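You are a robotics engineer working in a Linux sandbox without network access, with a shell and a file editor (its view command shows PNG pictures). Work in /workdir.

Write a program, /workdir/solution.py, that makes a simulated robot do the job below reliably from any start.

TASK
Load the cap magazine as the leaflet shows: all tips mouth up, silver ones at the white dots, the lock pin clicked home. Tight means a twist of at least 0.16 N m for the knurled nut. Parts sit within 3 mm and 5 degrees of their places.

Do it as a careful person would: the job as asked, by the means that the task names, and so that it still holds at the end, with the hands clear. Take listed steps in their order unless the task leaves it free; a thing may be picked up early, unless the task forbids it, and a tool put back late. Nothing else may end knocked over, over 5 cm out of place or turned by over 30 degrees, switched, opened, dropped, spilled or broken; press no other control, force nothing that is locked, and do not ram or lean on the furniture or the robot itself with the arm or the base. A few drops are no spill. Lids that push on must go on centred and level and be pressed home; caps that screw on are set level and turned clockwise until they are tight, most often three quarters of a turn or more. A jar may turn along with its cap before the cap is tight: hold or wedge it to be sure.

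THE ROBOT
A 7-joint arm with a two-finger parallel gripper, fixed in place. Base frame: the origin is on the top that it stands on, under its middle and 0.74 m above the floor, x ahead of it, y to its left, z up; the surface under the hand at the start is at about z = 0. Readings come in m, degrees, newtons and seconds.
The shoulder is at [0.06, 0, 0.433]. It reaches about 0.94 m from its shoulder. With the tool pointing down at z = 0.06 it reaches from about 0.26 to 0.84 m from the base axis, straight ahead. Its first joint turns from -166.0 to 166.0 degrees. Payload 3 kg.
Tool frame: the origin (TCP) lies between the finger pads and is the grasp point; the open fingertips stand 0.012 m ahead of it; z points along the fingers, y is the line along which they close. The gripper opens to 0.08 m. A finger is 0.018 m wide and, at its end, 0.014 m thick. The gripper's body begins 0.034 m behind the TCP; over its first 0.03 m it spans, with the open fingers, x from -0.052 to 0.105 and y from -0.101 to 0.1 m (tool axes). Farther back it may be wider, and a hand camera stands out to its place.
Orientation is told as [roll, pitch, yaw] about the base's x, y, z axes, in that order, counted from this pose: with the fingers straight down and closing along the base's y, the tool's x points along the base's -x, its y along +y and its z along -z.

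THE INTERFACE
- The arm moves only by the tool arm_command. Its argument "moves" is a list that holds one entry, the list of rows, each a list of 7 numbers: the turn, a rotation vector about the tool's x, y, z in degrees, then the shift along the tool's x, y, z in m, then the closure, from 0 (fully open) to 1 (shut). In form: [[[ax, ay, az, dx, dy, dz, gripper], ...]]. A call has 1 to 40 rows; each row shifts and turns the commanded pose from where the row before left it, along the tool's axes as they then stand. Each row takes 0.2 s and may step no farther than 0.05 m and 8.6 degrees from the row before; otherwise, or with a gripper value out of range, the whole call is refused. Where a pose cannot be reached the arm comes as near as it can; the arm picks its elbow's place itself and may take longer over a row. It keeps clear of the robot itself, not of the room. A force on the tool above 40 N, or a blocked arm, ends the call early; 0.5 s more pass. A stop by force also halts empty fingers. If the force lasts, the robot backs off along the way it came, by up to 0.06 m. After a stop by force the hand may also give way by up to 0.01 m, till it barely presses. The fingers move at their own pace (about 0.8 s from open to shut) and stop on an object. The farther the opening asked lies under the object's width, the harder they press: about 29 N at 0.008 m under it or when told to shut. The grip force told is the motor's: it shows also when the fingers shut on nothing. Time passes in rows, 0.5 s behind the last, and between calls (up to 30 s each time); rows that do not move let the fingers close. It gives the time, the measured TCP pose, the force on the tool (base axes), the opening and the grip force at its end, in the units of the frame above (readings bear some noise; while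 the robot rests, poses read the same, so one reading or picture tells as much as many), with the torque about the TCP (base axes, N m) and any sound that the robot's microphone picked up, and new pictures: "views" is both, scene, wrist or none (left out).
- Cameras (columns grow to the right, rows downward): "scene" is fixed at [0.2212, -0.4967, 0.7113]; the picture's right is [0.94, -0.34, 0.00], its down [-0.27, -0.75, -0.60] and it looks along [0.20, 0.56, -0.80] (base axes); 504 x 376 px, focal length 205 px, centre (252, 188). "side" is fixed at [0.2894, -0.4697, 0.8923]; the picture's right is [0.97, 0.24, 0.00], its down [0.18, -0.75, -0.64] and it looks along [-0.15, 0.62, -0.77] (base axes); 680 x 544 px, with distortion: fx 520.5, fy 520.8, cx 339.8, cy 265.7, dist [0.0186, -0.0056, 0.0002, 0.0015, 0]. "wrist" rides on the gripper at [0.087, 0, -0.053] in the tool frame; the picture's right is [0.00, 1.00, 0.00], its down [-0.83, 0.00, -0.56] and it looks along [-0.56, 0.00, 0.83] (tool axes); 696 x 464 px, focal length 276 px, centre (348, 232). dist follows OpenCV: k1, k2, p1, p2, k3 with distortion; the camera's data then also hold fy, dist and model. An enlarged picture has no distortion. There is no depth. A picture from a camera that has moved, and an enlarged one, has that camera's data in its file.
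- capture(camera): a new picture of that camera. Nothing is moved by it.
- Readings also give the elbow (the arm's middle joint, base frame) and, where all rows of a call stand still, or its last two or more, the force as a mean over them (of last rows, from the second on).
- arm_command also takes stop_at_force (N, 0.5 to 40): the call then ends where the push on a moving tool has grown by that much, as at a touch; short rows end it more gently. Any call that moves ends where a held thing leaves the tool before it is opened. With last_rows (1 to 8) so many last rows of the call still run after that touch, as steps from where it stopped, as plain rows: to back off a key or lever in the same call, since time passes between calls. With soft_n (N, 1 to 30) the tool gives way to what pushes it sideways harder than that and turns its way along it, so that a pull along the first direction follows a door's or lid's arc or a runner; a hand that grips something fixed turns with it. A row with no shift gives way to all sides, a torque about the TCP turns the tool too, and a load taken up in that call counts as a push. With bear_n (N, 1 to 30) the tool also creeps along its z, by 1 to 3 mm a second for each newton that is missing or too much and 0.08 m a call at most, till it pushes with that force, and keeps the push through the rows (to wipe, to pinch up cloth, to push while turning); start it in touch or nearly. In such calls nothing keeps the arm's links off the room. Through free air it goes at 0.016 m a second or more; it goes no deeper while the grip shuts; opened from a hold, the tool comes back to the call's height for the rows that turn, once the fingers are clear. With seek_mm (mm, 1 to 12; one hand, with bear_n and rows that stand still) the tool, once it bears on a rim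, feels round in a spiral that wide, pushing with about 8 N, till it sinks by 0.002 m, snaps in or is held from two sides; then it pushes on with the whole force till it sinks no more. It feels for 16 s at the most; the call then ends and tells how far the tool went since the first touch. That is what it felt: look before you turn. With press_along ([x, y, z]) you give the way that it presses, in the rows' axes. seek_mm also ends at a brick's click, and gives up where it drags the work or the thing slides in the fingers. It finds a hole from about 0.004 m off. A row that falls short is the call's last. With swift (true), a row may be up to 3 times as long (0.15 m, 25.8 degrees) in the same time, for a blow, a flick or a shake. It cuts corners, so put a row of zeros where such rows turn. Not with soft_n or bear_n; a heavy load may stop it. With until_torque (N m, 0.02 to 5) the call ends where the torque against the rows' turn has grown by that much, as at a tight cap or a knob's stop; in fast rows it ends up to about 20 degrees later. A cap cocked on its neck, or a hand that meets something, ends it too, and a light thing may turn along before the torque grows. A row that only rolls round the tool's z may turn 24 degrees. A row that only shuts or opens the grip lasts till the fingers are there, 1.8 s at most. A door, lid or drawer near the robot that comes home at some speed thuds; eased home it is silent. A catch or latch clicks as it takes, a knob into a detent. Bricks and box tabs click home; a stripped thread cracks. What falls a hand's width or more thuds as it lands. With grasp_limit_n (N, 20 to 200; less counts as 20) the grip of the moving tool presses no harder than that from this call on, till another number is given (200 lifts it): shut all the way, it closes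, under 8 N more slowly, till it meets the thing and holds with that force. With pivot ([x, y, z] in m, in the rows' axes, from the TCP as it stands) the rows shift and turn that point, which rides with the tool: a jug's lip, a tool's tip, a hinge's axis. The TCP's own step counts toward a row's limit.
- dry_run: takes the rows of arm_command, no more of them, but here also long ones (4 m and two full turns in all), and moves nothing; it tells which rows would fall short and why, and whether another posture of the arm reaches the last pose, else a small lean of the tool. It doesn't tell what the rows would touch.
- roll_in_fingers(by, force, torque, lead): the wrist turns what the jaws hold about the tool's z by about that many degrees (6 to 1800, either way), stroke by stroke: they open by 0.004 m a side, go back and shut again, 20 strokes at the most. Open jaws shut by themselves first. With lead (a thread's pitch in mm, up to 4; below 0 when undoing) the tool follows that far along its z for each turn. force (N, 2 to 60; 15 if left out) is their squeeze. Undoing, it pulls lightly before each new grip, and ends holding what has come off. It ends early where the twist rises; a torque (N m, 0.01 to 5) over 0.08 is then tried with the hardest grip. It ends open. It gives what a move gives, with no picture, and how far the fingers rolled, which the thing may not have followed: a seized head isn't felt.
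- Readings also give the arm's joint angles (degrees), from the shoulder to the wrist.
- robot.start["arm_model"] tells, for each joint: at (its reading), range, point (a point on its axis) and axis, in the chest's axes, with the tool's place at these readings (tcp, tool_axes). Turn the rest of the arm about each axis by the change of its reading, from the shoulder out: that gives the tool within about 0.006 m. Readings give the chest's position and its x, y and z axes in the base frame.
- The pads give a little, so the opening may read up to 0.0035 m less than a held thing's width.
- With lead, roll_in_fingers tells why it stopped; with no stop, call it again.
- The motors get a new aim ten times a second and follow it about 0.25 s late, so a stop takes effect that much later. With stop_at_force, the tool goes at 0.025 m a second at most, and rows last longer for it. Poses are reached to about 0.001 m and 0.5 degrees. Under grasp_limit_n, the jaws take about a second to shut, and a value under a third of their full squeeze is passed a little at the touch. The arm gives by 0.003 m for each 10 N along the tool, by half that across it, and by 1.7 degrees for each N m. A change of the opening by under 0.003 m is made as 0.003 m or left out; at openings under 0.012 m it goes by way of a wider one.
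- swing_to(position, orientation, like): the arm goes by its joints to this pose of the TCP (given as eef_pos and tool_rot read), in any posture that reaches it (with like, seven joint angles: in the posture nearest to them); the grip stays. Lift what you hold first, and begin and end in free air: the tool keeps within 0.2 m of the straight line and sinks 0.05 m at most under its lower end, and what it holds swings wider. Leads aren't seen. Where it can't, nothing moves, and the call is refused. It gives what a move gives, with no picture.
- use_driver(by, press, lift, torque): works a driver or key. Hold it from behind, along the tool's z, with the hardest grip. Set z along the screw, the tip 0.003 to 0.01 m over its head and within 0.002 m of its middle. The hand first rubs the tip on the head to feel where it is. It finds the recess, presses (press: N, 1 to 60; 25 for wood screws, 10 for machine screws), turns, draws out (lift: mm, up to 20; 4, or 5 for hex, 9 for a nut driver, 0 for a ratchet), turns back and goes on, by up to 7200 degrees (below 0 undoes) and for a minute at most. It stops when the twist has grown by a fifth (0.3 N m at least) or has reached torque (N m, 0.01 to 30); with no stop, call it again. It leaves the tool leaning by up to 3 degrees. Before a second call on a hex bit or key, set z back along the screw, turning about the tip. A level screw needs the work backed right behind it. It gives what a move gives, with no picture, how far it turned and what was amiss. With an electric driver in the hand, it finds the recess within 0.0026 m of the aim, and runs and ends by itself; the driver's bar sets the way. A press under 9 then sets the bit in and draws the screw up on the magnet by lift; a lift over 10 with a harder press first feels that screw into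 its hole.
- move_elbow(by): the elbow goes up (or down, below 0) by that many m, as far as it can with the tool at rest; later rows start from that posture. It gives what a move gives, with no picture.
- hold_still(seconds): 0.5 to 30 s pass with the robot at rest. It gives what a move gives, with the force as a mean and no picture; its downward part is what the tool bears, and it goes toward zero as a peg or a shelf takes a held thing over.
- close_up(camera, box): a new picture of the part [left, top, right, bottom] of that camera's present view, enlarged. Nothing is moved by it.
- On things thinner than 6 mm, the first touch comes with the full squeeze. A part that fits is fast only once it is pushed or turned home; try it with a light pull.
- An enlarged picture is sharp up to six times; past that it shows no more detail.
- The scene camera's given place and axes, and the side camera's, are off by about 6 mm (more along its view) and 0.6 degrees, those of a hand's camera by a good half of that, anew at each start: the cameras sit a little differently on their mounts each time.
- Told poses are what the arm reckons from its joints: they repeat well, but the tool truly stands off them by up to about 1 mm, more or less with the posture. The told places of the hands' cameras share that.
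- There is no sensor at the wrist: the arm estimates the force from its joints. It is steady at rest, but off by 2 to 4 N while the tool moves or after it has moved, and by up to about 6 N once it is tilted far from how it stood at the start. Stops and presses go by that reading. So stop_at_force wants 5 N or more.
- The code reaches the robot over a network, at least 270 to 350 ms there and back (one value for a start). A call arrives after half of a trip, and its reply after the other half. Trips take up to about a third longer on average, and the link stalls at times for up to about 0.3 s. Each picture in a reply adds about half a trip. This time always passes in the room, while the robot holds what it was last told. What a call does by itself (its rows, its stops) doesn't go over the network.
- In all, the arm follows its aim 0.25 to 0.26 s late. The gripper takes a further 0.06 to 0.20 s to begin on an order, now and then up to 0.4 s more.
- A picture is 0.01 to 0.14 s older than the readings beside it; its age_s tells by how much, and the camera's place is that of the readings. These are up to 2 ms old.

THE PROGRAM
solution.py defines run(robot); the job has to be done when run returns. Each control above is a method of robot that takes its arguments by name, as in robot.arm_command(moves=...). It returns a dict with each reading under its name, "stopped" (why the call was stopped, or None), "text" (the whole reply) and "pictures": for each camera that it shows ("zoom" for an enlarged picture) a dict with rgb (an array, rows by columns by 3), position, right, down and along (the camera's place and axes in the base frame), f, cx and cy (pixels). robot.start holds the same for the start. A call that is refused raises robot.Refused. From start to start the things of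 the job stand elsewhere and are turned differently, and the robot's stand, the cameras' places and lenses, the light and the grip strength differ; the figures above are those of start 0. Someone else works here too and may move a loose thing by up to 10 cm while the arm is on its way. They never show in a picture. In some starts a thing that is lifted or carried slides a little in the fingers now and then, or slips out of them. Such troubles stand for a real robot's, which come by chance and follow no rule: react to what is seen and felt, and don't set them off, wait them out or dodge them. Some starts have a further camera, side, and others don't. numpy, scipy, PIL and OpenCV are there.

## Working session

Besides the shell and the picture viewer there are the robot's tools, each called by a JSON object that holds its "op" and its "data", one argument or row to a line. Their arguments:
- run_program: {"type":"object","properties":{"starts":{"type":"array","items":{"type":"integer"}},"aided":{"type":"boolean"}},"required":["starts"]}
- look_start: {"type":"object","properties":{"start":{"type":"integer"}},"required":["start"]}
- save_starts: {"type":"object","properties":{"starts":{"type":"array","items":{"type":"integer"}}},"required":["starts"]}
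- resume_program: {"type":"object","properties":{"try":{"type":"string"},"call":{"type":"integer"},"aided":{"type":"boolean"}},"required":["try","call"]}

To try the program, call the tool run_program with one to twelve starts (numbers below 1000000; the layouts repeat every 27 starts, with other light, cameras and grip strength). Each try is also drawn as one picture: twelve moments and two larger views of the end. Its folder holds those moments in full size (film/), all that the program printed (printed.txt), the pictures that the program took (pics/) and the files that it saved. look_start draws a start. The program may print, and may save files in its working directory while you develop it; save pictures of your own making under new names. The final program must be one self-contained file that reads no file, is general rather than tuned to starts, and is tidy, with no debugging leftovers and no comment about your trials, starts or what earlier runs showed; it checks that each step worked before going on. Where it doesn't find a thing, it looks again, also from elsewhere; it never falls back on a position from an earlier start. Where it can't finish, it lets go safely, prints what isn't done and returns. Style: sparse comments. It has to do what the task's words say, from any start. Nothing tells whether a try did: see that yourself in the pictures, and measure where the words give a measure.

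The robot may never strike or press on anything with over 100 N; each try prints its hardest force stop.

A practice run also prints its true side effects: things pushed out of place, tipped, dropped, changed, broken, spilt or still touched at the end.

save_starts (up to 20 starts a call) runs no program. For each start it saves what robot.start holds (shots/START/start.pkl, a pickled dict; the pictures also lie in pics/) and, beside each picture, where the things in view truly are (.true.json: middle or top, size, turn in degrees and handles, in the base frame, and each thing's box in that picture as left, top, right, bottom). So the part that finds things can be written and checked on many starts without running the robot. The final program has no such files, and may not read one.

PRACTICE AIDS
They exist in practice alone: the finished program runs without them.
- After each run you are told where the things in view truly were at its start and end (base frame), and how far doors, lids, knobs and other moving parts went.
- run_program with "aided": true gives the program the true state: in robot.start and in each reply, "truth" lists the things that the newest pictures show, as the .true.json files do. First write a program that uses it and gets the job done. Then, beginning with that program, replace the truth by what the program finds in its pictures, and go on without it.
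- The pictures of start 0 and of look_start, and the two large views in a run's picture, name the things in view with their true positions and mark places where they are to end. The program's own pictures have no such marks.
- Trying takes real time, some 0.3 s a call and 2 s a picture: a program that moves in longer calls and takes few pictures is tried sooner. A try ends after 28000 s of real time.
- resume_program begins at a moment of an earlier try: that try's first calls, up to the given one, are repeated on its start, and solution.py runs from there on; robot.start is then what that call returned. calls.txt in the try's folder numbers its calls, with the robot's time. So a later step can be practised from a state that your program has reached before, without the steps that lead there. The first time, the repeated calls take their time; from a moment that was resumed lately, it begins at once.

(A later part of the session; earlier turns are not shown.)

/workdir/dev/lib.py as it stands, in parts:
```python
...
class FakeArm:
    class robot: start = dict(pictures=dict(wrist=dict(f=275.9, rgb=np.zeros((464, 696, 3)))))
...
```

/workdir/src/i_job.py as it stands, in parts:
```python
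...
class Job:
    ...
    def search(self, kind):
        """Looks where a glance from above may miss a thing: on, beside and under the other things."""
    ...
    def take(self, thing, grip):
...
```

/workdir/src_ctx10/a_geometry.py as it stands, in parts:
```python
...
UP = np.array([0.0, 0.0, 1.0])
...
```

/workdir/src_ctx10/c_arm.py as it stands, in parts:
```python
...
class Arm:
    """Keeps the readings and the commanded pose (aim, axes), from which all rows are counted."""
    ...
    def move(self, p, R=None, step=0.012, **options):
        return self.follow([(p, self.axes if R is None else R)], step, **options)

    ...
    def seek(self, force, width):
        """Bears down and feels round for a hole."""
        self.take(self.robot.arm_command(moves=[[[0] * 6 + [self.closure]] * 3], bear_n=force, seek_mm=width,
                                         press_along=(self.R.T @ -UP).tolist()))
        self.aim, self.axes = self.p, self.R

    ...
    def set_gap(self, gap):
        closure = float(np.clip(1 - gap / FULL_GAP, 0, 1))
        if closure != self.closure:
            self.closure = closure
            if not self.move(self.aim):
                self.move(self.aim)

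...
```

View /workdir/tmp/o.png

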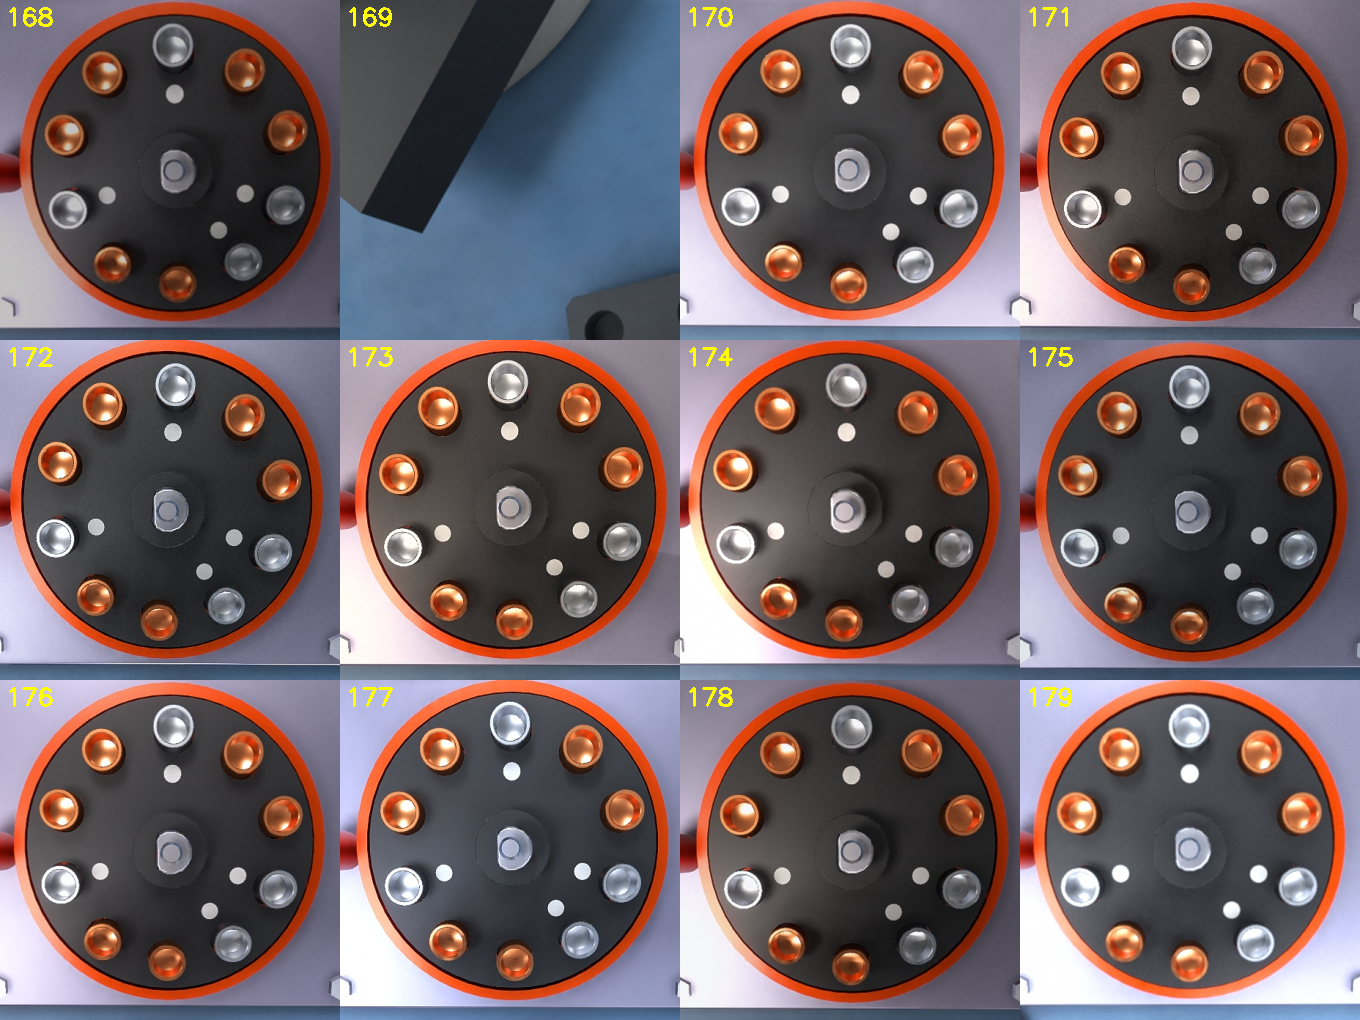

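```bash
cd /workdir && tail -n 40 runs/066_start170/calls.txt; ls runs/066_start170/film; cat runs/066_start170/printed.txt; grep -n "pin" src/i_job.py | head -60
```

```text
669 1224.7 s swing_to
670 1225.0 s dry_run
671 1227.4 s arm_command
672 1227.8 s close_up
673 1229.0 s arm_command
674 1230.3 s hold_still
675 1233.0 s arm_command
676 1234.2 s arm_command
677 1235.6 s hold_still
678 1236.8 s arm_command
679 1238.6 s arm_command
680 1239.9 s hold_still
681 1240.2 s close_up
682 1243.3 s swing_to
683 1246.0 s swing_to
684 1248.0 s swing_to
685 1248.3 s dry_run
686 1249.6 s hold_still
687 1249.9 s close_up
688 1252.6 s arm_command
689 1253.9 s hold_still
690 1254.3 s close_up
691 1255.6 s arm_command
692 1256.9 s hold_still
693 1257.9 s arm_command
694 1259.3 s hold_still
695 1260.3 s arm_command
696 1261.6 s hold_still
697 1262.8 s arm_command
698 1265.3 s arm_command
699 1266.6 s hold_still
700 1268.7 s arm_command
701 1270.5 s arm_command
702 1271.5 s arm_command
703 1273.8 s arm_command
704 1275.6 s arm_command
705 1275.9 s close_up
706 1277.7 s arm_command
707 1279.1 s hold_still
708 1283.2 s arm_command
00_0s.png
01_49s.png
02_83s.png
03_139s.png
04_195s.png
05_302s.png
06_418s.png
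07_604s.png
08_707s.png
09_905s.png
10_1076s.png
11_1283s.png
Trying again: the pin needs another grip.
192:    def pinch(self, thing, grip, p, R):
224:            self.pinch(thing, grip, p, R)
381:                self.pinch(wheel, grip, grip.p + drift, grip.R)
441:    def push_pin(self, goal, put):
450:            raise Trouble('the pin does not go into the post')
457:                raise Trouble('the pin has not clicked home')
485:            (self.push_pin if kind is PIN else self.seat)(goal.moved(drift, UPRIGHT), put)
495:        wheel, cover, nut, pin = (Thing(kind, np.array(p), UPRIGHT).moved(drum.p, drum.R) for kind, p in (
500:        return [wheel, *tips, cover, nut, pin]
```

```bash
cd /workdir && cat src/i_job.py
```

```text
# ---------------------------------------------------------------- the job

STATIONS = [(-0.33, -0.06), (0, -0.06), (0.3, -0.06), (0.3, -0.25), (0, -0.27), (-0.33, -0.25), (-0.3, 0.15), (0.3, 0.15),
            (0, 0.1), (-0.55, -0.05), (0.55, -0.05)]
UNDER_THE_STAND = [(0.13, -0.09), (0.13, 0), (0.13, 0.09), (0.13, 0.18), (0.05, -0.13), (0.05, 0.2)]


class Job:
    def __init__(self, robot):
        self.arm, self.room = Arm(robot), Room()
        self.sight, self.planner = Sight(self.arm, self.room), Planner(self.arm, self.room)
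        self.rng = np.random.default_rng(0)
        self.mishaps = Trouble, ValueError, cv2.error, robot.Refused
        self.held, self.worked_at, self.nut_tight = None, self.arm.p, False
        self.reseatings, self.nudged, self.dropped = 0, [], None

    def travel(self, posture, *more):
        points = [HAND, finger_points(self.arm.gap)] + [s.corners for s in (self.held.solids if self.held else ())]
        for q in route(self.arm.q, posture, np.vstack(points), self.room.solids() + list(more), self.rng):
            if not self.arm.swing(q):
                reason = self.arm.stopped or 'out of reach'
                raise (OutOfReach if 'out of reach' in reason else Trouble)(f'the arm was stopped on its way ({reason})')

    def stand_at(self, p, R, costs, *more):
        for spot in approaches(self.room.solids() + list(more), self.arm.q, p, R, costs, self.arm.gap, margin=0.02):
            self.travel(spot.posture, *more)
            return self.arm.rest()
        raise OutOfReach('no place to look from')

    def look_round(self):
        """Finds the drum, the wall and the leaflet."""
        arm, room, sight = self.arm, self.room, self.sight
        room.furniture, room.fixed, room.loose = [*STAND, TABLE], [], []
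        arm.closure = 1.0
        arm.move(at_height(arm.p, max(arm.p[2], 0.42)), step=0.04)
        unseen = slab(2, 2, 0, 0.3)
        for direction, radius in ((20, 0.3), (-30, 0.3), (65, 0.3), (0, 0.36), (-75, 0.3), (110, 0.3)):
            R = attitude(direction, 15)
            eye = at_height(SHOULDER, 0.6) + radius * heading(direction)
            self.travel(best_posture(eye - R @ CAMERA_AT, R, room.solids() + [unseen], arm.q)[0], unseen)
            arm.rest()
            picture = sight.picture()
            room.drum = sight.find_drum(picture)
            if room.drum:
                break
        else:
            raise Trouble('the drum was not found')
        room.fixed.append(room.drum)
        wall = sight.find_wall(picture)
        self.stand_at(*viewpoints(room.drum.p + 0.08 * room.drum.R[:, 1], 0.58, room.drum.yaw + 90), unseen, wall)
        picture, first = sight.picture(), picture
        room.furniture.append(sight.find_wall(picture))
        room.table = cv2.convexHull(picture.ground(picture.table.astype(float), 0.0)[:, :2].astype(np.float32))
        score, leaflet = max(sight.find_leaflet(first), sight.find_leaflet(picture), key=lambda f: f[0])
        if score > 0.25:
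            room.fixed.append(leaflet)

    def calibrate(self):
        """Finds how the camera sits on the hand, and the drum's exact place, from views all round it."""
        arm, drum = self.arm, self.room.drum
        views = [(self.sight.picture(drum.middle, 0.11), arm.p, arm.R)]
        offsets = np.arange(-40, 41, 10)
        outward = bearing(drum.p - SHOULDER)
        for yaw, height, tilt in ((0, 0.2, 15), (0, 0.125, 0), (80, 0.125, 0), (-140, 0.125, 0), (-70, 0.125, 0), (-70, 0.2, 15)):
            try:
                self.stand_at(np.tile(at_height(drum.p, height), (len(offsets), 1)), attitude(outward + yaw + offsets, tilt), abs(offsets) / 2)
            except Trouble:
                continue
            views.append((self.sight.picture(drum.middle, 0.11), arm.p, arm.R))
        if self.sight.calibrate(views) < 4:
            raise Trouble('the drum could not be measured')

    def survey(self):
        """Finds the loose things anew."""
        room, drum = self.room, self.room.drum
        for k, place in enumerate(STATIONS):
            target = drum.p + drum.R[:, :2] @ place
            if apart(target, SHOULDER) < 0.9:
                self.stand_at(*viewpoints(target, 0.47, drum.yaw + 90))
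                self.sight.scan()
            if k == 2 and self.dropped is WHEEL and WHEEL in room.missing():
                self.shed_wheel()
            if k >= 2 and not room.missing():
                break

    def shed_wheel(self):
        """A wheel that slips may catch on a fingertip; lowering it onto a free part of the table levers it off."""
        arm, R, self.dropped = self.arm, attitude(np.arange(0, 360, 20)), None
        for spot in self.planner.free_spots(WHEEL)[:1]:
            self.stand_at(np.tile(at_height(spot, 0.2), (len(R), 1)), R, np.zeros(len(R)))
            arm.feel(at_height(spot, 0.03), 10)
            arm.move(at_height(spot, 0.2))
            self.stand_at(*viewpoints(spot, 0.47, self.room.drum.yaw + 90))
            self.sight.scan()

    def inspect(self):
        """Finds what sits in the magazine."""
        room, sight = self.room, self.sight
        self.stand_at(*viewpoints(room.drum.middle, 0.22, room.drum.yaw + 90))
        wheel, cover = room.seated(WHEEL), room.seated(COVER)
        if wheel:
            sight.drift(cover or wheel)
        if not cover:
            room.fixed = [t for t in room.fixed if t.kind.shape is not TIP]
        for goal in self.to_do():
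            if goal.kind.shape is not TIP and goal.kind is not self.to_do()[0].kind:
                break
            seen = sight.seated(goal)
            if seen:
                (room.fixed if seen.kind is goal.kind else room.loose).append(seen)

    def study(self, kind, place, reach):
        """Looks at a place from three sides for a thing that may lie any way, and enters it; True if there is one."""
        p, R, costs = viewpoints(place, 0.24 + reach, bearing(self.arm.R[:, 1]) - 90)
        eyes = p + R @ CAMERA_AT
        costs = 0.3 * costs + 5000 * np.maximum(0.02 - view_room(eyes, place, self.room.solids()), 0)
        pictures = []
        with contextlib.suppress(OutOfReach):
            while len(pictures) < 3:
                self.stand_at(p, R, costs)
                pictures.append(self.sight.picture(place, kind.extent + reach + 0.01))
                costs = costs + 4 * np.maximum(36 - angle_between(eyes - place, pictures[-1].eye - place), 0)
        thing = self.sight.locate(pictures, kind, place, reach) if len(pictures) > 1 else None
        if thing:
            self.sight.add(thing)
        return thing is not None

    def search(self, kind):
        """Looks where a glance from above may miss a thing: on, beside and under the other things."""
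        room, drum, leaflet = self.room, self.room.drum, self.room.seated(LEAFLET)
        places = [(t.middle, 0.025 if t.kind is CLUTTER else 0.07) for t in room.all(CLUTTER, WHEEL, COVER, *BLOCKS)]
        places += [(drum.middle, 0.07)] + [(at_height(p, 0.012), 0.055) for p in (self.worked_at, *UNDER_THE_STAND)]
        places += [(drum.p + drum.R @ (x, y, 0.02), 0.055) for x in (-0.07, 0.07) for y in (-0.055, 0.055)]
        if leaflet:
            places += [(leaflet.p + leaflet.R @ (x, -0.02, 0.012), 0.06) for x in np.linspace(-0.2, 0.2, 5)]
        for place, reach in sorted(places, key=lambda spot: apart(spot[0], self.worked_at) + 2 * spot[1]):
            if kind in room.missing():
                self.study(kind, place, reach)
        if kind in room.missing():
            room.unconfirmed.clear()

    def take_stock(self):
        """Finds everything anew; what has moved may have fallen, and gets a closer look."""
        room = self.room
        if self.holding():
            self.set_down()
        self.arm.set_gap(0)
        before = list(room.loose)
        self.inspect()
        room.loose = [t for t in room.loose if t not in before]
        self.survey()
        for block in before:
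            if block.kind in BLOCKS and not room.all(block.kind):
                self.sight.add(block)
                self.stand_at(*viewpoints(block.middle, 0.35, room.drum.yaw + 90))
                self.sight.scan()
        moved = [t for t in room.all(*WANTED) if (room.misses_at(t.middle, 0.012) if t.in_a_hole else
                                                  not any(b.kind is t.kind and length(b.middle - t.middle) < 0.006 for b in before))]
        room.loose = [t for t in room.loose if t not in moved]
        doubted = [t for t in moved if not self.study(t.kind, t.middle, 0.025)]
        for goal in self.to_do()[:1]:
            self.search(goal.kind)
        for thing in doubted:
            if thing.kind in room.missing():
                self.sight.add(thing)

    # ------------------------------------------------------------ handling

    def come_above(self, approach, look=None, thing=None):
        """Gives what look(thing) finds before the last stretch."""
        arm = self.arm
        way, self.worked_at = [(p, approach.R) for p in (approach.hover, approach.above, approach.p)], approach.p
        try:
            self.travel(approach.posture)
            if not arm.reaches(way):
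                raise OutOfReach('the arm does not reach that pose')
        except OutOfReach:
            self.planner.refused.append((approach.p, approach.R))
            raise
        found = None
        if look:
            arm.rest()
            found = look(thing)
        if not arm.follow(way[:2], stop_at_force=10) and not arm.feel(approach.above, 10):
            arm.move(approach.hover)
            raise Trouble('the hand met something')
        return found

    def leave(self, approach):
        self.arm.follow([(at_height(self.arm.aim, approach.above[2]), self.arm.axes), (approach.hover, self.arm.axes)])

    def pinch(self, thing, grip, p, R):
        """Lowers the fingers round a thing and shuts them on it."""
        arm, width = self.arm, grip_width(gripped(thing, grip.p, grip.R))
        drop = grip.above - grip.p - 0.006 * UP
        arm.settle(p + drop, R)
        if arm.feel(arm.aim - drop) or arm.p[2] < p[2] + 0.003:
            arm.set_gap(0)
            arm.rest()
            if width - 0.004 < arm.gap < width + 0.002:
                return
            arm.set_gap(grip.gap)
        self.planner.refused.append((grip.p, grip.R))
        raise Trouble(f'the {thing.kind.name} was not gripped well')

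    def grasp(self, thing, grip):
        arm = self.arm
        arm.set_gap(grip.gap)
        hidden = view_room(np.array([grip.above, grip.hover]) + grip.R @ CAMERA_AT, thing.middle, STAND) < 0.008
        from_afar = self.come_above(grip, self.sight.confirm if hidden[0] else None, thing)
        try:
            seen = self.sight.confirm(thing) or from_afar or (thing if hidden.all() else None)
            if not seen:
                self.planner.refused.append((grip.p, grip.R))
                self.room.unconfirmed.append(thing.middle)
                self.room.loose.remove(thing)
                raise Trouble(f'the {thing.kind.name} is no longer where it was')
            twist = seen.R @ thing.R.T
            p, R = seen.p + twist @ (grip.p - thing.p), twist @ grip.R
            thing.p, thing.R = seen.p, seen.R
            if length(p - grip.p) > 0.008 or rotation_between(R, grip.R) > 8:
                raise Again(f'the {thing.kind.name} has shifted')
            self.room.loose.remove(thing)
            self.pinch(thing, grip, p, R)
        except Trouble:
            self.leave(grip)
            raise

    def take(self, thing, grip):
        arm = self.arm
        self.grasp(thing, grip)
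        self.held, start = gripped(thing, arm.p, arm.R), arm.p
        if not arm.move(arm.aim + 0.008 * UP, step=0.004, stop_at_force=15) and arm.p[2] < start[2] + 0.004 and self.holding():
            self.room.unconfirmed.append(thing.middle)
            self.let_go(grip)
            self.leave(grip)
            raise Trouble(f'what was taken for the {thing.kind.name} does not come loose')
        self.leave(grip)
        self.check_hold()

    def holding(self):
        self.arm.rest()
        if self.held and self.arm.gap < 0.4 * grip_width(self.held):
            self.held, self.dropped = None, self.held.kind
        return self.held is not None

    def check_hold(self):
        kind = self.held.kind
        if not self.holding():
            raise Trouble(f'the {kind.name} slipped out of the fingers')
        seen = self.sight.hold(self.held) or self.held
        seen.slid = self.held.slid or length(seen.middle - self.held.middle) > 0.002
        self.held = seen

    def let_go(self, approach):
        self.arm.set_gap(self.arm.gap + 0.009)
        self.held = None
        self.arm.move(at_height(self.arm.aim, approach.above[2]))

    def line_up(self, goal, approach, height):
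        """Brings what is held over its goal, the way it sits in the fingers now; gives the tool's place at the goal."""
        p, R, _ = self.planner.tool_for(self.held, goal, np.zeros(1) if goal.kind.period else np.arange(0, 360, 0.5))
        k = rotation_between(R, approach.R).argmin()
        if rotation_between(R[k], approach.R) > 8 or length(p[k] - approach.p) > 0.01:
            raise Again(f'the {goal.kind.name} has slid in the fingers')
        self.arm.settle(p[k] + height * UP, R[k])
        return self.arm.aim - height * UP

    def set_down(self, goal=None):
        """Puts what is held on a free part of the table; if it can't be turned to rest there, it is left to topple."""
        self.check_hold()
        kind, least = self.held.kind, least_pitch(self.held)
        pitches = least, least + 8, angle_between(self.held.R[:, 2], -UP)
        aslant = [[(axes, -(kind.corners @ axes[2]).min())] for axes in turn(1, pitches)]
        for rests in (kind.rests, *aslant):
            thing, put = self.planner.parking(self.held, rests, goal if rests is kind.rests else None)
            if put:
                break
        else:
            raise Trouble(f'no place to put the {kind.name} down')
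        self.come_above(put)
        try:
            self.check_hold()
            self.arm.feel(self.line_up(thing, put, 0.02))
            self.let_go(put)
        finally:
            self.leave(put)
        if rests is not kind.rests:
            raise Trouble(f'the {kind.name} has to be found again')
        self.room.loose.append(thing)

    def make_room(self, kind):
        """Clears the way to a part: another part is put elsewhere, a block is slid aside, once and only a little."""
        room, planner = self.room, self.planner
        for other, part in itertools.product(room.all(*WANTED) + room.all(*BLOCKS), room.all(kind)):
            if other.kind in self.nudged or not 0 < apart(part.p, other.p) < 0.16 or not planner.grip_without(part, [other]):
                continue
            if other.kind in WANTED:
                for grip in itertools.islice(planner.grips(other), 1):
                    self.take(other, grip)
                    return self.set_down()
            else:
                for grip, shift in planner.nudges(other, part)[:1]:
                    self.grasp(other, grip)
                    self.nudged.append(other.kind)
                    room.loose.append(other.moved(shift, UPRIGHT))
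                    self.arm.move(self.arm.aim + shift + 0.001 * UP, stop_at_force=15)
                    self.let_go(grip)
                    return self.leave(grip)

    def fish(self, kind):
        """Rolls a tip out from under the robot's stand, if one lies there, with the flat of the cover."""
        arm, planner = self.arm, self.planner
        tips = [t for t in self.room.all(kind) if STAND[0].distance(at_height(t.middle, 0.08)[None])[0] < 0.025]
        plans = ((tip, shift, cover, grip) for cover in self.room.all(COVER) for tip in tips for shift in planner.rolls(tip)
                 for grip in itertools.islice((g for g in planner.grips(cover) if g.R[2, 0] > 0.7), 8)
                 if planner.stroke(gripped(cover, grip.p, grip.R), tip, shift)[0])
        for tip, shift, cover, grip in plans:
            self.take(cover, grip)
            for _ in range(8):
                way, gain = planner.stroke(self.held, tip, shift)
                if not way or length(shift) < 0.004:
                    break
                self.come_above(way)
                arm.move(way.p, step=0.004, stop_at_force=10)
                arm.move(arm.aim + 2 * gain, step=0.004, stop_at_force=10)
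                gain = at_height(arm.p - way.p, 0) / 2
                self.leave(way)
                tip.p, shift = tip.p + gain, shift - gain
                self.check_hold()
            self.set_down()
            raise Unavailable(f'the {kind.name} has to be found again')

    def fetch(self, goal):
        """Takes a thing of the goal's kind and gives the approach to the goal."""
        planner = self.planner
        if not self.held:
            graspable = [(grip, t) for t in self.room.all(goal.kind) for grip in itertools.islice(planner.grips(t), 1)]
            if goal.kind.shape is TIP and all(grip.cost > 350 for grip, _ in graspable):
                self.fish(goal.kind)
            if not graspable:
                self.make_room(goal.kind)
                raise Unavailable(f'no {goal.kind.name} can be taken')
            grip, thing = min(graspable, key=lambda g: g[0].cost + 100 * (g[1].R[2, 2] < 0.5) - 500 * self.room.on_drum(g[1]))
            self.take(thing, planner.transfer(thing, goal)[1] or planner.righting(thing) or grip)
        put = next(planner.puts(self.held, goal, self.arm.q), None) if serves(self.held) else None
        if not put:
            self.set_down(goal)
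            raise Again(f'the {goal.kind.name} needs another grip')
        return put

    def sink(self, p, force, width, slack):
        """Lowers what is held to p, feeling round for the way in if it catches; True if it got within slack of p."""
        arm = self.arm
        arm.feel(p)
        ledge = np.inf
        while p[2] + slack < arm.p[2] < ledge - 0.002 and self.holding():
            ledge = arm.p[2]
            arm.seek(force, width)
            arm.feel(at_height(arm.aim, p[2]))
        if not self.holding():
            raise Trouble('a part slipped out of the fingers')
        return arm.p[2] < p[2] + slack and apart(arm.p, p) < 0.006

    # ------------------------------------------------------------ the steps

    def seat(self, goal, put):
        """The wheel or the cover onto the shaft, a tip into its pocket, or the nut onto the end of the stud."""
        p = self.line_up(goal, put, put.above[2] - put.p[2] - 0.004)
        if not (self.sink(p + 0.006 * UP, 8, 3, 0.004) if goal.kind is NUT else self.sink(p, 10, 4, 0.003)):
            raise Again(f'the {goal.kind.name} does not go in')
        self.let_go(put)

    def straighten(self, wheel):
        """Turns the wheel to the middle of its play."""
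        arm = self.arm
        for grip in itertools.islice(self.planner.grips(wheel), 1):
            arm.set_gap(grip.gap)
            drift = self.come_above(grip, self.sight.drift, wheel)
            try:
                self.pinch(wheel, grip, grip.p + drift, grip.R)
                back, axle = self.room.drum.R @ wheel.R.T, wheel.p + drift
                arm.move(axle + back @ (arm.aim - axle), back @ arm.axes)
                self.let_go(grip)
                self.sight.drift(wheel)
            finally:
                self.leave(grip)

    def check_wheel(self, upcoming):
        """Makes sure that the pockets are filled so far, that no tip leans and that the wheel stands straight."""
        room = self.room
        self.inspect()
        if self.to_do()[0].kind is not upcoming:
            raise Trouble('a pocket is not filled as it should be')
        wheel, tips = room.seated(WHEEL), [t for t in room.fixed if t.kind.shape is TIP]
        offsets = np.array([min((t.p - goal.p for goal in self.goals()), key=length) for t in tips])
        tip, offset = max(zip(tips, offsets - np.median([*offsets, 0 * UP], 0)), key=lambda pair: length(pair[1]))
        if length(offset) > 0.0009 and self.reseatings < 6:
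            self.reseatings += 1
            lean = swivel(UP, 0.011 * UP + offset)
            room.fixed.remove(tip)
            room.loose.append(Thing(tip.kind, tip.p + MOUTH_AT * (UP - lean[:, 2]), lean))
            raise Again('a tip leans in its pocket')
        for _ in range(3):
            if abs(wrap(room.drum.yaw - wheel.yaw)) > 2.5:
                self.straighten(wheel)

    def tighten(self):
        """Rolls the nut down the stud until it is seen to sink no more, on its seat, and holds against a twist."""
        arm, room, nut = self.arm, self.room, self.room.seated(NUT)
        R = attitude(np.arange(0, 360, 10))
        p = np.tile(nut.p + 0.0195 * UP, (len(R), 1))
        grip = next(approaches(room.solids(nut), arm.q, p, R, self.planner.dislike(p, R) + np.zeros(len(R)), 0.044, 0.03), None)
        if not grip:
            raise Trouble('the nut is out of reach')
        arm.set_gap(grip.gap)
        drift = self.come_above(grip, self.sight.drift, room.seated(COVER))
        try:
            jammed, before = False, np.inf
            for _ in range(14):
                height = self.sight.nut_height(nut.p + drift)
                if height is None:
                    room.fixed.remove(nut)
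                    raise Trouble('the nut is not on the stud')
                level, p = swivel(arm.axes[:, 2], -UP) @ arm.axes, grip.p + drift + max(height, 0) * UP
                arm.move(at_height(p, arm.aim[2]), level)
                if not arm.feel(p):
                    raise Trouble('the fingers met something beside the nut')
                arm.settle(p, level)
                if height < 0.0015 and before - height < 0.0007 and arm.holds_twist():
                    self.nut_tight = True
                    return
                jammed, before = arm.roll(-240 if jammed and height > 0.003 else 600), height
                arm.set_gap(grip.gap)
                arm.rest()
            raise Trouble('the nut does not get tight')
        finally:
            arm.set_gap(grip.gap)
            self.leave(grip)

    def push_pin(self, goal, put):
        arm, cover = self.arm, self.room.seated(COVER)
        p, arm.clicked = self.line_up(goal, put, 0.026), False
        astray = POST_AT * (cover.R - self.room.drum.R)[:, 0]
        if length(astray) > 0.001:
            arm.move(arm.aim + astray)
            if arm.feel(p + astray + 0.0165 * UP):
                arm.move(p + 0.0165 * UP, step=0.002)
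        if not self.sink(p + 0.008 * UP, 12, 3, 0.003):
            raise Trouble('the pin does not go into the post')
        for force in (20, 28):
            arm.move(at_height(arm.aim, p[2] - 0.006), step=0.002, stop_at_force=force)
            if arm.clicked:
                break
        else:
            if arm.move(at_height(arm.aim, p[2] + 0.01), step=0.002, stop_at_force=14):
                raise Trouble('the pin has not clicked home')
        arm.move(at_height(arm.aim, arm.p[2] + 0.001))
        self.let_go(put)

    def prepare(self, kind):
        """What has to be so before a part of this kind is fetched."""
        for stray in [t for t in self.room.all(*WANTED) if t.kind is not kind and self.room.on_drum(t)]:
            for grip in itertools.islice(self.planner.grips(stray), 1):
                self.take(stray, grip)
                self.set_down()
        if kind in (COPPER, COVER) and not self.room.seated(kind):
            self.check_wheel(kind)
        if kind is PIN and not self.nut_tight:
            self.tighten()

    def install(self, goal):
        room, kind = self.room, goal.kind
        if self.held and self.held.kind is not kind:
            self.set_down()
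        if not self.held:
            self.prepare(kind)
        put = self.fetch(goal)
        drift = self.come_above(put, self.sight.drift, room.seated(COVER) or room.seated(WHEEL) or room.drum)
        goal = self.to_do()[0]
        try:
            self.check_hold()
            if not serves(self.held):
                raise Again(f'the {kind.name} has slid in the fingers')
            (self.push_pin if kind is PIN else self.seat)(goal.moved(drift, UPRIGHT), put)
            seen = self.sight.seated(goal.moved(drift, UPRIGHT))
        finally:
            self.leave(put)
        if not seen or seen.kind is not kind:
            raise Trouble(f'the {kind.name} is not seen in its place')
        room.fixed.append(Thing(kind, goal.p, seen.R))

    def goals(self):
        drum = self.room.drum
        wheel, cover, nut, pin = (Thing(kind, np.array(p), UPRIGHT).moved(drum.p, drum.R) for kind, p in (
            (WHEEL, (0, 0, WHEEL_SEAT)), (COVER, (0, 0, COVER_SEAT)), (NUT, (0, 0, NUT_SEAT)), (PIN, (POST_AT, 0, PIN_SEAT))))
        pockets = [(SILVER, a) for a in DOTTED] + [(COPPER, a) for a in POCKETS if a not in DOTTED]
        turned = (self.room.seated(WHEEL) or wheel).R
        tips = [Thing(kind, wheel.p + POCKET_RING * turned @ heading(a), UPRIGHT) for kind, a in pockets]
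        return [wheel, *tips, cover, nut, pin]

    def to_do(self):
        return [g for g in self.goals() if not any(t.kind is g.kind and length(t.p - g.p) < 0.012 for t in self.room.fixed)]

    def work(self):
        setbacks, begun, lost = [], False, False
        while not begun or self.to_do():
            try:
                if not begun:
                    self.look_round()
                    self.calibrate()
                    self.survey()
                    begun = True
                elif lost:
                    self.take_stock()
                    lost = False
                else:
                    self.install(self.to_do()[0])
            except self.mishaps as trouble:
                setbacks += [len(self.to_do()) if begun else None] * (4 if isinstance(trouble, Unavailable) else 1)
                at_this_step = setbacks.count(setbacks[-1])
                if at_this_step > 24:
                    raise Trouble(trouble)
                print(f'Trying again: {trouble}.')
                lost = begun and (lost or at_this_step % 6 == 0 or not isinstance(trouble, Again))

    def withdraw(self):
        """Leaves the hand empty and clear of the things."""
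        arm = self.arm
        if self.holding():
            try:
                self.set_down()
            except self.mishaps:
                if self.held:
                    arm.feel(at_height(arm.aim, 0.01))
                    arm.set_gap(arm.gap + 0.009)
        arm.move(arm.aim + 0.08 * UP, stop_at_force=15)


def run(robot):
    job = Job(robot)
    try:
        job.work()
    except Trouble as trouble:
        left = [goal.kind.name for goal in job.to_do()] if job.room.drum else ['everything']
        print(f'Stopped: {trouble}. Still to be fitted: {", ".join(left)}.', '' if job.nut_tight else 'The nut is not tightened.')
    job.withdraw()
```

```bash
cd /workdir && python3 - <<'E'
import sys,glob,re,cv2,numpy as np,json
T=[]
for s in (168,170,171,172,173,174):
    d=glob.glob(f'runs/066_start{s}')[0]
    pics=sorted(glob.glob(d+'/pics/*.png'),key=lambda f:int(re.search(r'/(\d+)_',f[len(d):])[1]))
    pics=[p for p in pics if 'zoom' in p or 'wrist' in p]
    im=cv2.resize(cv2.imread(pics[-1]),(464,309),interpolation=cv2.INTER_AREA); cv2.putText(im,str(s),(5,20),0,0.6,(0,255,255),2); T.append(im)
    print(s,[l.split()[-1][:6]+'@'+l.split()[1] for l in open(d+'/calls.txt')][-14:])
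cv2.imwrite('tmp/o.png',np.vstack([np.hstack(T[i:i+3]) for i in range(0,len(T),3)]))
E
```

```text
168 ['hold_s@1148.5', 'arm_co@1149.5', 'arm_co@1151.3', 'arm_co@1152.9', 'arm_co@1154.4', 'hold_s@1155.7', 'arm_co@1157.9', 'arm_co@1158.9', 'arm_co@1160.5', 'arm_co@1161.8', 'close_@1162.1', 'arm_co@1163.9', 'hold_s@1165.2', 'arm_co@1169.2']
170 ['arm_co@1260.3', 'hold_s@1261.6', 'arm_co@1262.8', 'arm_co@1265.3', 'hold_s@1266.6', 'arm_co@1268.7', 'arm_co@1270.5', 'arm_co@1271.5', 'arm_co@1273.8', 'arm_co@1275.6', 'close_@1275.9', 'arm_co@1277.7', 'hold_s@1279.1', 'arm_co@1283.2']
171 ['arm_co@1764.0', 'hold_s@1765.3', 'arm_co@1766.4', 'arm_co@1768.2', 'arm_co@1770.1', 'hold_s@1771.5', 'arm_co@1774.0', 'arm_co@1775.1', 'arm_co@1776.4', 'arm_co@1777.8', 'close_@1778.2', 'arm_co@1780.0', 'hold_s@1781.5', 'arm_co@1785.6']
172 ['close_@1264.0', 'arm_co@1265.2', 'hold_s@1266.5', 'arm_co@1268.7', 'arm_co@1270.5', 'hold_s@1271.8', 'arm_co@1274.6', 'arm_co@1275.6', 'arm_co@1277.3', 'arm_co@1278.7', 'close_@1279.0', 'arm_co@1280.8', 'hold_s@1282.2', 'arm_co@1286.2']
173 ['hold_s@1791.7', 'arm_co@1792.9', 'hold_s@1794.3', 'arm_co@1795.4', 'arm_co@1797.8', 'hold_s@1799.3', 'arm_co@1801.6', 'arm_co@1802.7', 'arm_co@1804.2', 'arm_co@1805.7', 'close_@1806.2', 'arm_co@1808.2', 'hold_s@1809.6', 'arm_co@1813.7']
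174 ['hold_s@1634.0', 'arm_co@1635.1', 'arm_co@1637.2', 'arm_co@1638.4', 'arm_co@1640.6', 'hold_s@1642.1', 'arm_co@1644.8', 'arm_co@1645.9', 'arm_co@1647.7', 'arm_co@1649.1', 'close_@1649.5', 'arm_co@1651.5', 'hold_s@1652.8', 'arm_co@1656.9']
```

View /workdir/tmp/o.png

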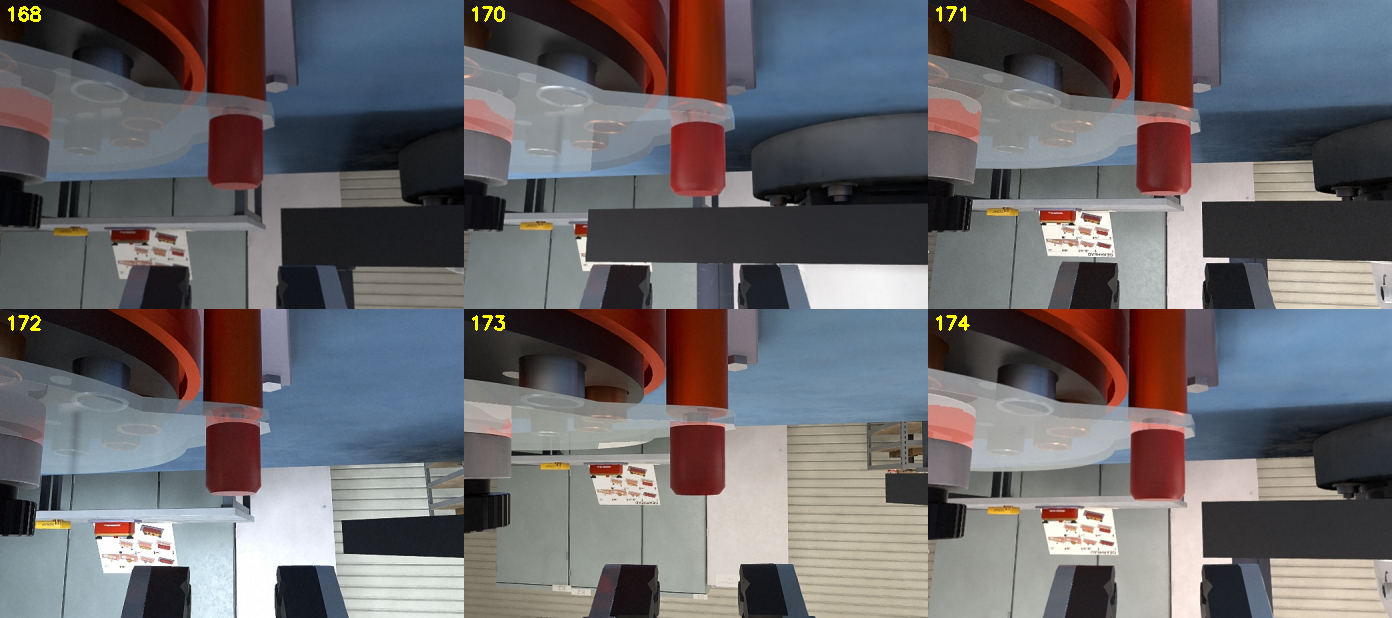

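```bash
cd /workdir && python3 - <<'E'
import sys,glob,re,cv2,numpy as np,json
T=[]
for s in (168,170,171,174):
    d=glob.glob(f'runs/066_start{s}')[0]
    pics=sorted(glob.glob(d+'/pics/*.png'),key=lambda f:int(re.search(r'/(\d+)_',f[len(d):])[1]))
    pics=[p for p in pics if 'zoom' in p or 'wrist' in p]
    im=cv2.imread(pics[-1]); h,w=im.shape[:2]; print(h,w)
    c=im[int(h*.25):int(h*.68),int(w*.38):int(w*.63)][::-1,::-1]
    c=cv2.resize(c,(350,400),interpolation=cv2.INTER_CUBIC); cv2.putText(c,str(s),(5,20),0,0.6,(0,255,255),2); T.append(c)
cv2.imwrite('tmp/o.png',np.hstack(T))
E
grep -n "clicked" src/*.py
```

```text
464 696
464 696
464 696
464 696
src/c_arm.py:11:        self.robot, self.clicked = robot, False
src/c_arm.py:24:            self.clicked = sound != 'pop'
src/i_job.py:443:        p, arm.clicked = self.line_up(goal, put, 0.026), False
src/i_job.py:453:            if arm.clicked:
src/i_job.py:457:                raise Trouble('the pin has not clicked home')
```

View /workdir/tmp/o.png

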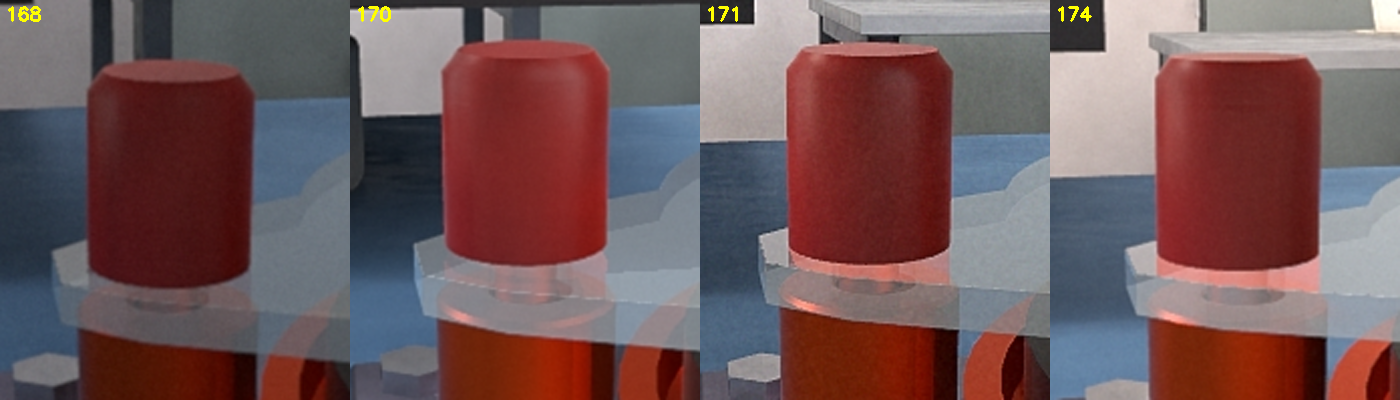

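```bash
cd /workdir && cat src/c_arm.py && cat > solution.py <<'E'
import numpy as np
from scipy.spatial.transform import Rotation
def run(robot):
    s = robot.start
    print(s['text'])
    r = np.radians(s['tool_rot'])
    R = Rotation.from_euler('xyz', r).as_matrix() @ np.diag([-1., 1, -1])
    up = R.T @ [0, 0, 1.]
    for dz in (0.001, 0.001, 0.001, 0.001):
        o = robot.arm_command(moves=[[[0, 0, 0, *(dz * up), 1]] + [[0, 0, 0, 0, 0, 0, 1]] * 3])
        print(o['eef_pos'], o['wrist_force'], o['finger_gap'], o['stopped'], [l for l in o['text'].splitlines() if 'heard' in l])
E
```

```text
# ---------------------------------------------------------------- moving

THREAD_PITCH = 1.25
TIGHT = 0.24


class Arm:
    """Keeps the readings and the commanded pose (aim, axes), from which all rows are counted."""

    def __init__(self, robot):
        self.robot, self.clicked = robot, False
        self.take(robot.start)
        self.aim, self.axes = self.p, self.R
        self.closure = float(np.clip(1 - self.gap / FULL_GAP, 0, 1))

    def take(self, reply):
        self.p = np.array(reply['eef_pos'], float)
        self.R = Rotation.from_euler('xyz', reply['tool_rot'], degrees=True).as_matrix() @ DOWNWARD
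        self.q = np.array(reply['joint angles'], float)
        self.gap, self.twist = reply['finger_gap'], reply['wrist_torque'][2]
        self.stopped = reply['stopped']
        self.text = reply['text']
        for sound in re.findall(r'\b(snap|click|pop)\b', self.text):
            self.clicked = sound != 'pop'

    def rows(self, way, step):
        poses, rows = [(self.aim, self.axes)], []
        for goal, axes in way:
            p, R = poses[-1]
            vector = Rotation.from_matrix(R.T @ axes).as_rotvec()
            n = int(max(1, np.ceil(length(goal - p) / step), np.ceil(np.degrees(length(vector)) / 6)))
            for i in range(1, n + 1):
                shift = poses[-1][1].T @ (goal - p) / n
                rows.append([*np.degrees(vector / n).tolist(), *shift.tolist(), self.closure])
                poses.append((p + (goal - p) * i / n, R @ spin(vector * i / n)))
        return poses, rows

    def follow(self, way, step=0.012, **options):
        """Straight moves through poses; False if the arm was stopped."""
        poses, rows = self.rows(way, step)
        for first in range(0, len(rows), 40):
            self.take(self.robot.arm_command(moves=[rows[first:first + 40]], **options))
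            if self.stopped:
                row = re.search(r'row (\d+)', self.stopped)
                k = min(first + (int(row[1]) if row else 1), len(rows))
                (start, _), (end, self.axes) = poses[k - 1], poses[k]
                self.aim = start + unit(end - start) * ((self.p - start) @ unit(end - start))
                if 'measured' in self.stopped or length(self.aim - self.p) > 0.003 or rotation_between(self.axes, self.R) > 1.5:
                    self.aim, self.axes = self.p, self.R
                return False
        self.aim, self.axes = poses[-1]
        return True

    def move(self, p, R=None, step=0.012, **options):
        return self.follow([(p, self.axes if R is None else R)], step, **options)

    def feel(self, p, force=7):
        """Moves on to p, slowly at the last, until it touches something; True if it got there."""
        for _ in range(4):
            before, way = self.p, p - self.aim
            stops = [(p - left * unit(way), self.axes) for left in (0.004, 0.003, 0.002, 0.001) if left < length(way)]
            if self.follow([*stops, (p, self.axes)], 0.004, stop_at_force=force):
                return length(self.p - p) < 0.008
            if length(self.p - before) < 0.001:
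                break
        return False

    def seek(self, force, width):
        """Bears down and feels round for a hole."""
        self.take(self.robot.arm_command(moves=[[[0] * 6 + [self.closure]] * 3], bear_n=force, seek_mm=width,
                                         press_along=(self.R.T @ -UP).tolist()))
        self.aim, self.axes = self.p, self.R

    def roll(self, degrees):
        """Turns what is between the fingers along a thread, stroke by stroke; True if it ran against the twist."""
        self.take(self.robot.roll_in_fingers(by=degrees, force=20, torque=0.32, lead=np.copysign(THREAD_PITCH, degrees).item()))
        self.aim, self.axes, self.closure = self.p, self.R, float(np.clip(1 - self.gap / FULL_GAP, 0, 1))
        return 'torque asked' in self.text

    def holds_twist(self):
        """Turns the grip clockwise by steps. The twist is read as what opening takes away, which leaves out the joints' friction."""
        gap = self.gap
        if self.q[6] > 50:
            self.move(self.aim, self.axes @ turn(2, -65))
        for _ in range(7):
            self.set_gap(0)
            self.move(self.aim, self.axes @ turn(2, 8))
            self.rest()
            loaded = self.twist
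            self.set_gap(gap)
            self.rest()
            if loaded - self.twist > TIGHT:
                return True
        return False

    def reaches(self, way):
        return 'would fall short' not in self.robot.dry_run(moves=[self.rows(way, 0.02)[1]])['text']

    def settle(self, p, R):
        """Takes out the small errors that friction leaves."""
        self.move(p, R)
        for _ in range(3):
            self.rest()
            if apart(p, self.p) < 0.0003 and rotation_between(R, self.R) < 0.4:
                break
            self.move(self.aim + p - self.p, R @ self.R.T @ self.axes)

    def swing(self, q, splits=2):
        """A straight joint move, in parts if it is long or refused."""
        start = self.q
        if abs(q - start).max() < 100:
            p, R = chain(q)[-1]
            angles = Rotation.from_matrix(R @ DOWNWARD).as_euler('xyz', degrees=True)
            try:
                self.take(self.robot.swing_to(position=p.tolist(), orientation=angles.tolist(), like=q.tolist()))
                self.aim, self.axes = (self.p, self.R) if self.stopped else (p, R)
                return not self.stopped
            except self.robot.Refused:
                if not splits:
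                    return self.follow(list(zip(*chain(np.linspace(start, q, 7)[1:])[-1])), 0.03) and length(self.p - p) < 0.01
                splits -= 1
        return self.swing((start + q) / 2, splits) and self.swing(q, splits)

    def set_gap(self, gap):
        closure = float(np.clip(1 - gap / FULL_GAP, 0, 1))
        if closure != self.closure:
            self.closure = closure
            if not self.move(self.aim):
                self.move(self.aim)

    def rest(self):
        self.take(self.robot.hold_still(seconds=0.5))
```

{"op": "resume_program", "data": {
  "try": "066_start170",
  "call": 701
}}

```text
start 170: the program ran to its end; ended at 1247 s after 4 calls; force stops 0; side effects: rev pin is still touched; picture: runs/067_start170/film.png
truly, at the start (base frame, m): pocket wheel middle [0.116, 0.371, 0.013], turned -36.0 degrees; copper tip middle [0.09, 0.506, 0.012], turned 175.0 degrees; copper tip middle [0.17, 0.491, 0.012], turned -105.0 degrees; copper tip middle [0.274, 0.496, 0.016], turned -93.0 degrees; copper tip middle [0.138, 0.622, 0.012], turned -138.0 degrees; copper tip middle [0.314, 0.494, 0.016], turned -93.0 degrees; copper tip middle [0.316, 0.534, 0.016], turned -93.0 degrees; silver tip middle [0.276, -0.176, 0.012], turned -86.0 degrees; silver tip middle [0.376, -0.182, 0.012], turned 31.0 degrees; silver tip middle [0.372, -0.087, 0.012], turned -79.0 degrees; drum cover middle [0.218, 0.008, 0.009], turned -159.0 degrees; knurled nut middle [0.395, 0.515, 0.008], turned 53.0 degrees; lock pin middle [0.408, 0.12, 0.008], turned -126.0 degrees; copper tip block middle [0.275, 0.516, 0.008], turned -93.0 degrees
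truly, at the end (base frame, m): pocket wheel middle [0.275, 0.2, 0.039], turned -91.0 degrees; copper tip middle [0.237, 0.173, 0.038], turned -175.0 degrees; copper tip middle [0.261, 0.245, 0.038], turned 56.0 degrees; copper tip middle [0.323, 0.2, 0.038], turned 177.0 degrees; copper tip middle [0.26, 0.156, 0.038], turned -48.0 degrees; copper tip middle [0.313, 0.172, 0.038], turned 39.0 degrees; copper tip middle [0.238, 0.229, 0.038], turned 34.0 degrees; silver tip middle [0.29, 0.245, 0.038], turned -67.0 degrees; silver tip middle [0.228, 0.2, 0.038], turned -42.0 degrees; silver tip middle [0.29, 0.155, 0.038], turned -160.0 degrees; silver tip middle [0.314, 0.228, 0.038], turned -20.0 degrees; drum cover middle [0.276, 0.186, 0.06], turned -89.0 degrees; knurled nut middle [0.275, 0.2, 0.077], turned -59.0 degrees; lock pin middle [0.278, 0.121, 0.07], turned -9.0 degrees; pin block middle [0.36, 0.03, 0.011], turned -90.0 degrees; coated tip block middle [0.275, -0.13, 0.008], turned -92.0 degrees
time_s: 1240.8
eef_pos: [0.2849, 0.1196, 0.0817]
tool_rot: [-0.1, -43.4, 170.6]
wrist_force: [-1.4, 0.3, 28.0]
wrist_torque: [-0.08, 0.05, -0.05]
finger_gap: 0.015
grasp_force: 24.2
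joint angles: [-14.0, 31.6, 25.6, 150.8, 3.5, 41.1, -160.9]
elbow: [0.2911, -0.0211, 0.6629]
joints allow a turn about the tool's z of: [310.0, -90.0]
chest position: [-0.0, 0.0002, 0.4331]
chest axes: [[1.0, 0.0, 0.0003], [0.0, 1.0, 0.0001], [-0.0003, -0.0001, 1.0]]
[0.2849, 0.1196, 0.0817] [-1.4, 0.2, 27.8] 0.015 None []
[0.2848, 0.1196, 0.0817] [-0.9, 1.1, 21.0] 0.015 None []
[0.2848, 0.1196, 0.0817] [-0.4, 1.2, 16.9] 0.015 None []
[0.2847, 0.1195, 0.0817] [0.4, 1.1, 12.7] 0.015 None []
```

```bash
cd /workdir && cat > tmp/probe.py <<'E'

def run(robot):
    arm = Arm(robot)
    arm.closure = 1.0
    def log(tag):
        o = robot.hold_still(seconds=0.5); t = arm.text; arm.take(o)
        print(tag, round(arm.aim[2]*1000,1), np.round(arm.p*1000,1), o['wrist_force'], [l for l in (t+o['text']).splitlines() if 'heard' in l])
    def true():
        o = robot.capture(camera='scene')
        print('   pin', [t for t in o.get('truth', []) if 'pin' in str(t.get('name','')) and 'block' not in str(t.get('name',''))] if isinstance(o.get('truth'), list) else str(o.get('truth'))[:300])
    log('start'); true()
    if arm.p[2] > 0.078:
        arm.seek(12, 3); log('seek'); true()
    for k in range(24):
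        arm.move(arm.aim - 0.0007 * UP); log('down')
        if arm.clicked: break
    true()
    for k in range(6):
        arm.move(arm.aim + 0.001 * UP); log('up')
    true()
    for k in range(5):
        arm.move(arm.aim + 0.001 * UP); log('up')
    true()
    arm.set_gap(0.03); log('open'); true()
E
cat src/*.py tmp/probe.py > solution.py; tail -n 16 runs/066_start168/calls.txt
```

```text
700 1146.2 s hold_still
701 1147.2 s arm_command
702 1148.5 s hold_still
703 1149.5 s arm_command
704 1151.3 s arm_command
705 1152.9 s arm_command
706 1154.4 s arm_command
707 1155.7 s hold_still
708 1157.9 s arm_command
709 1158.9 s arm_command
710 1160.5 s arm_command
711 1161.8 s arm_command
712 1162.1 s close_up
713 1163.9 s arm_command
714 1165.2 s hold_still
715 1169.2 s arm_command
```

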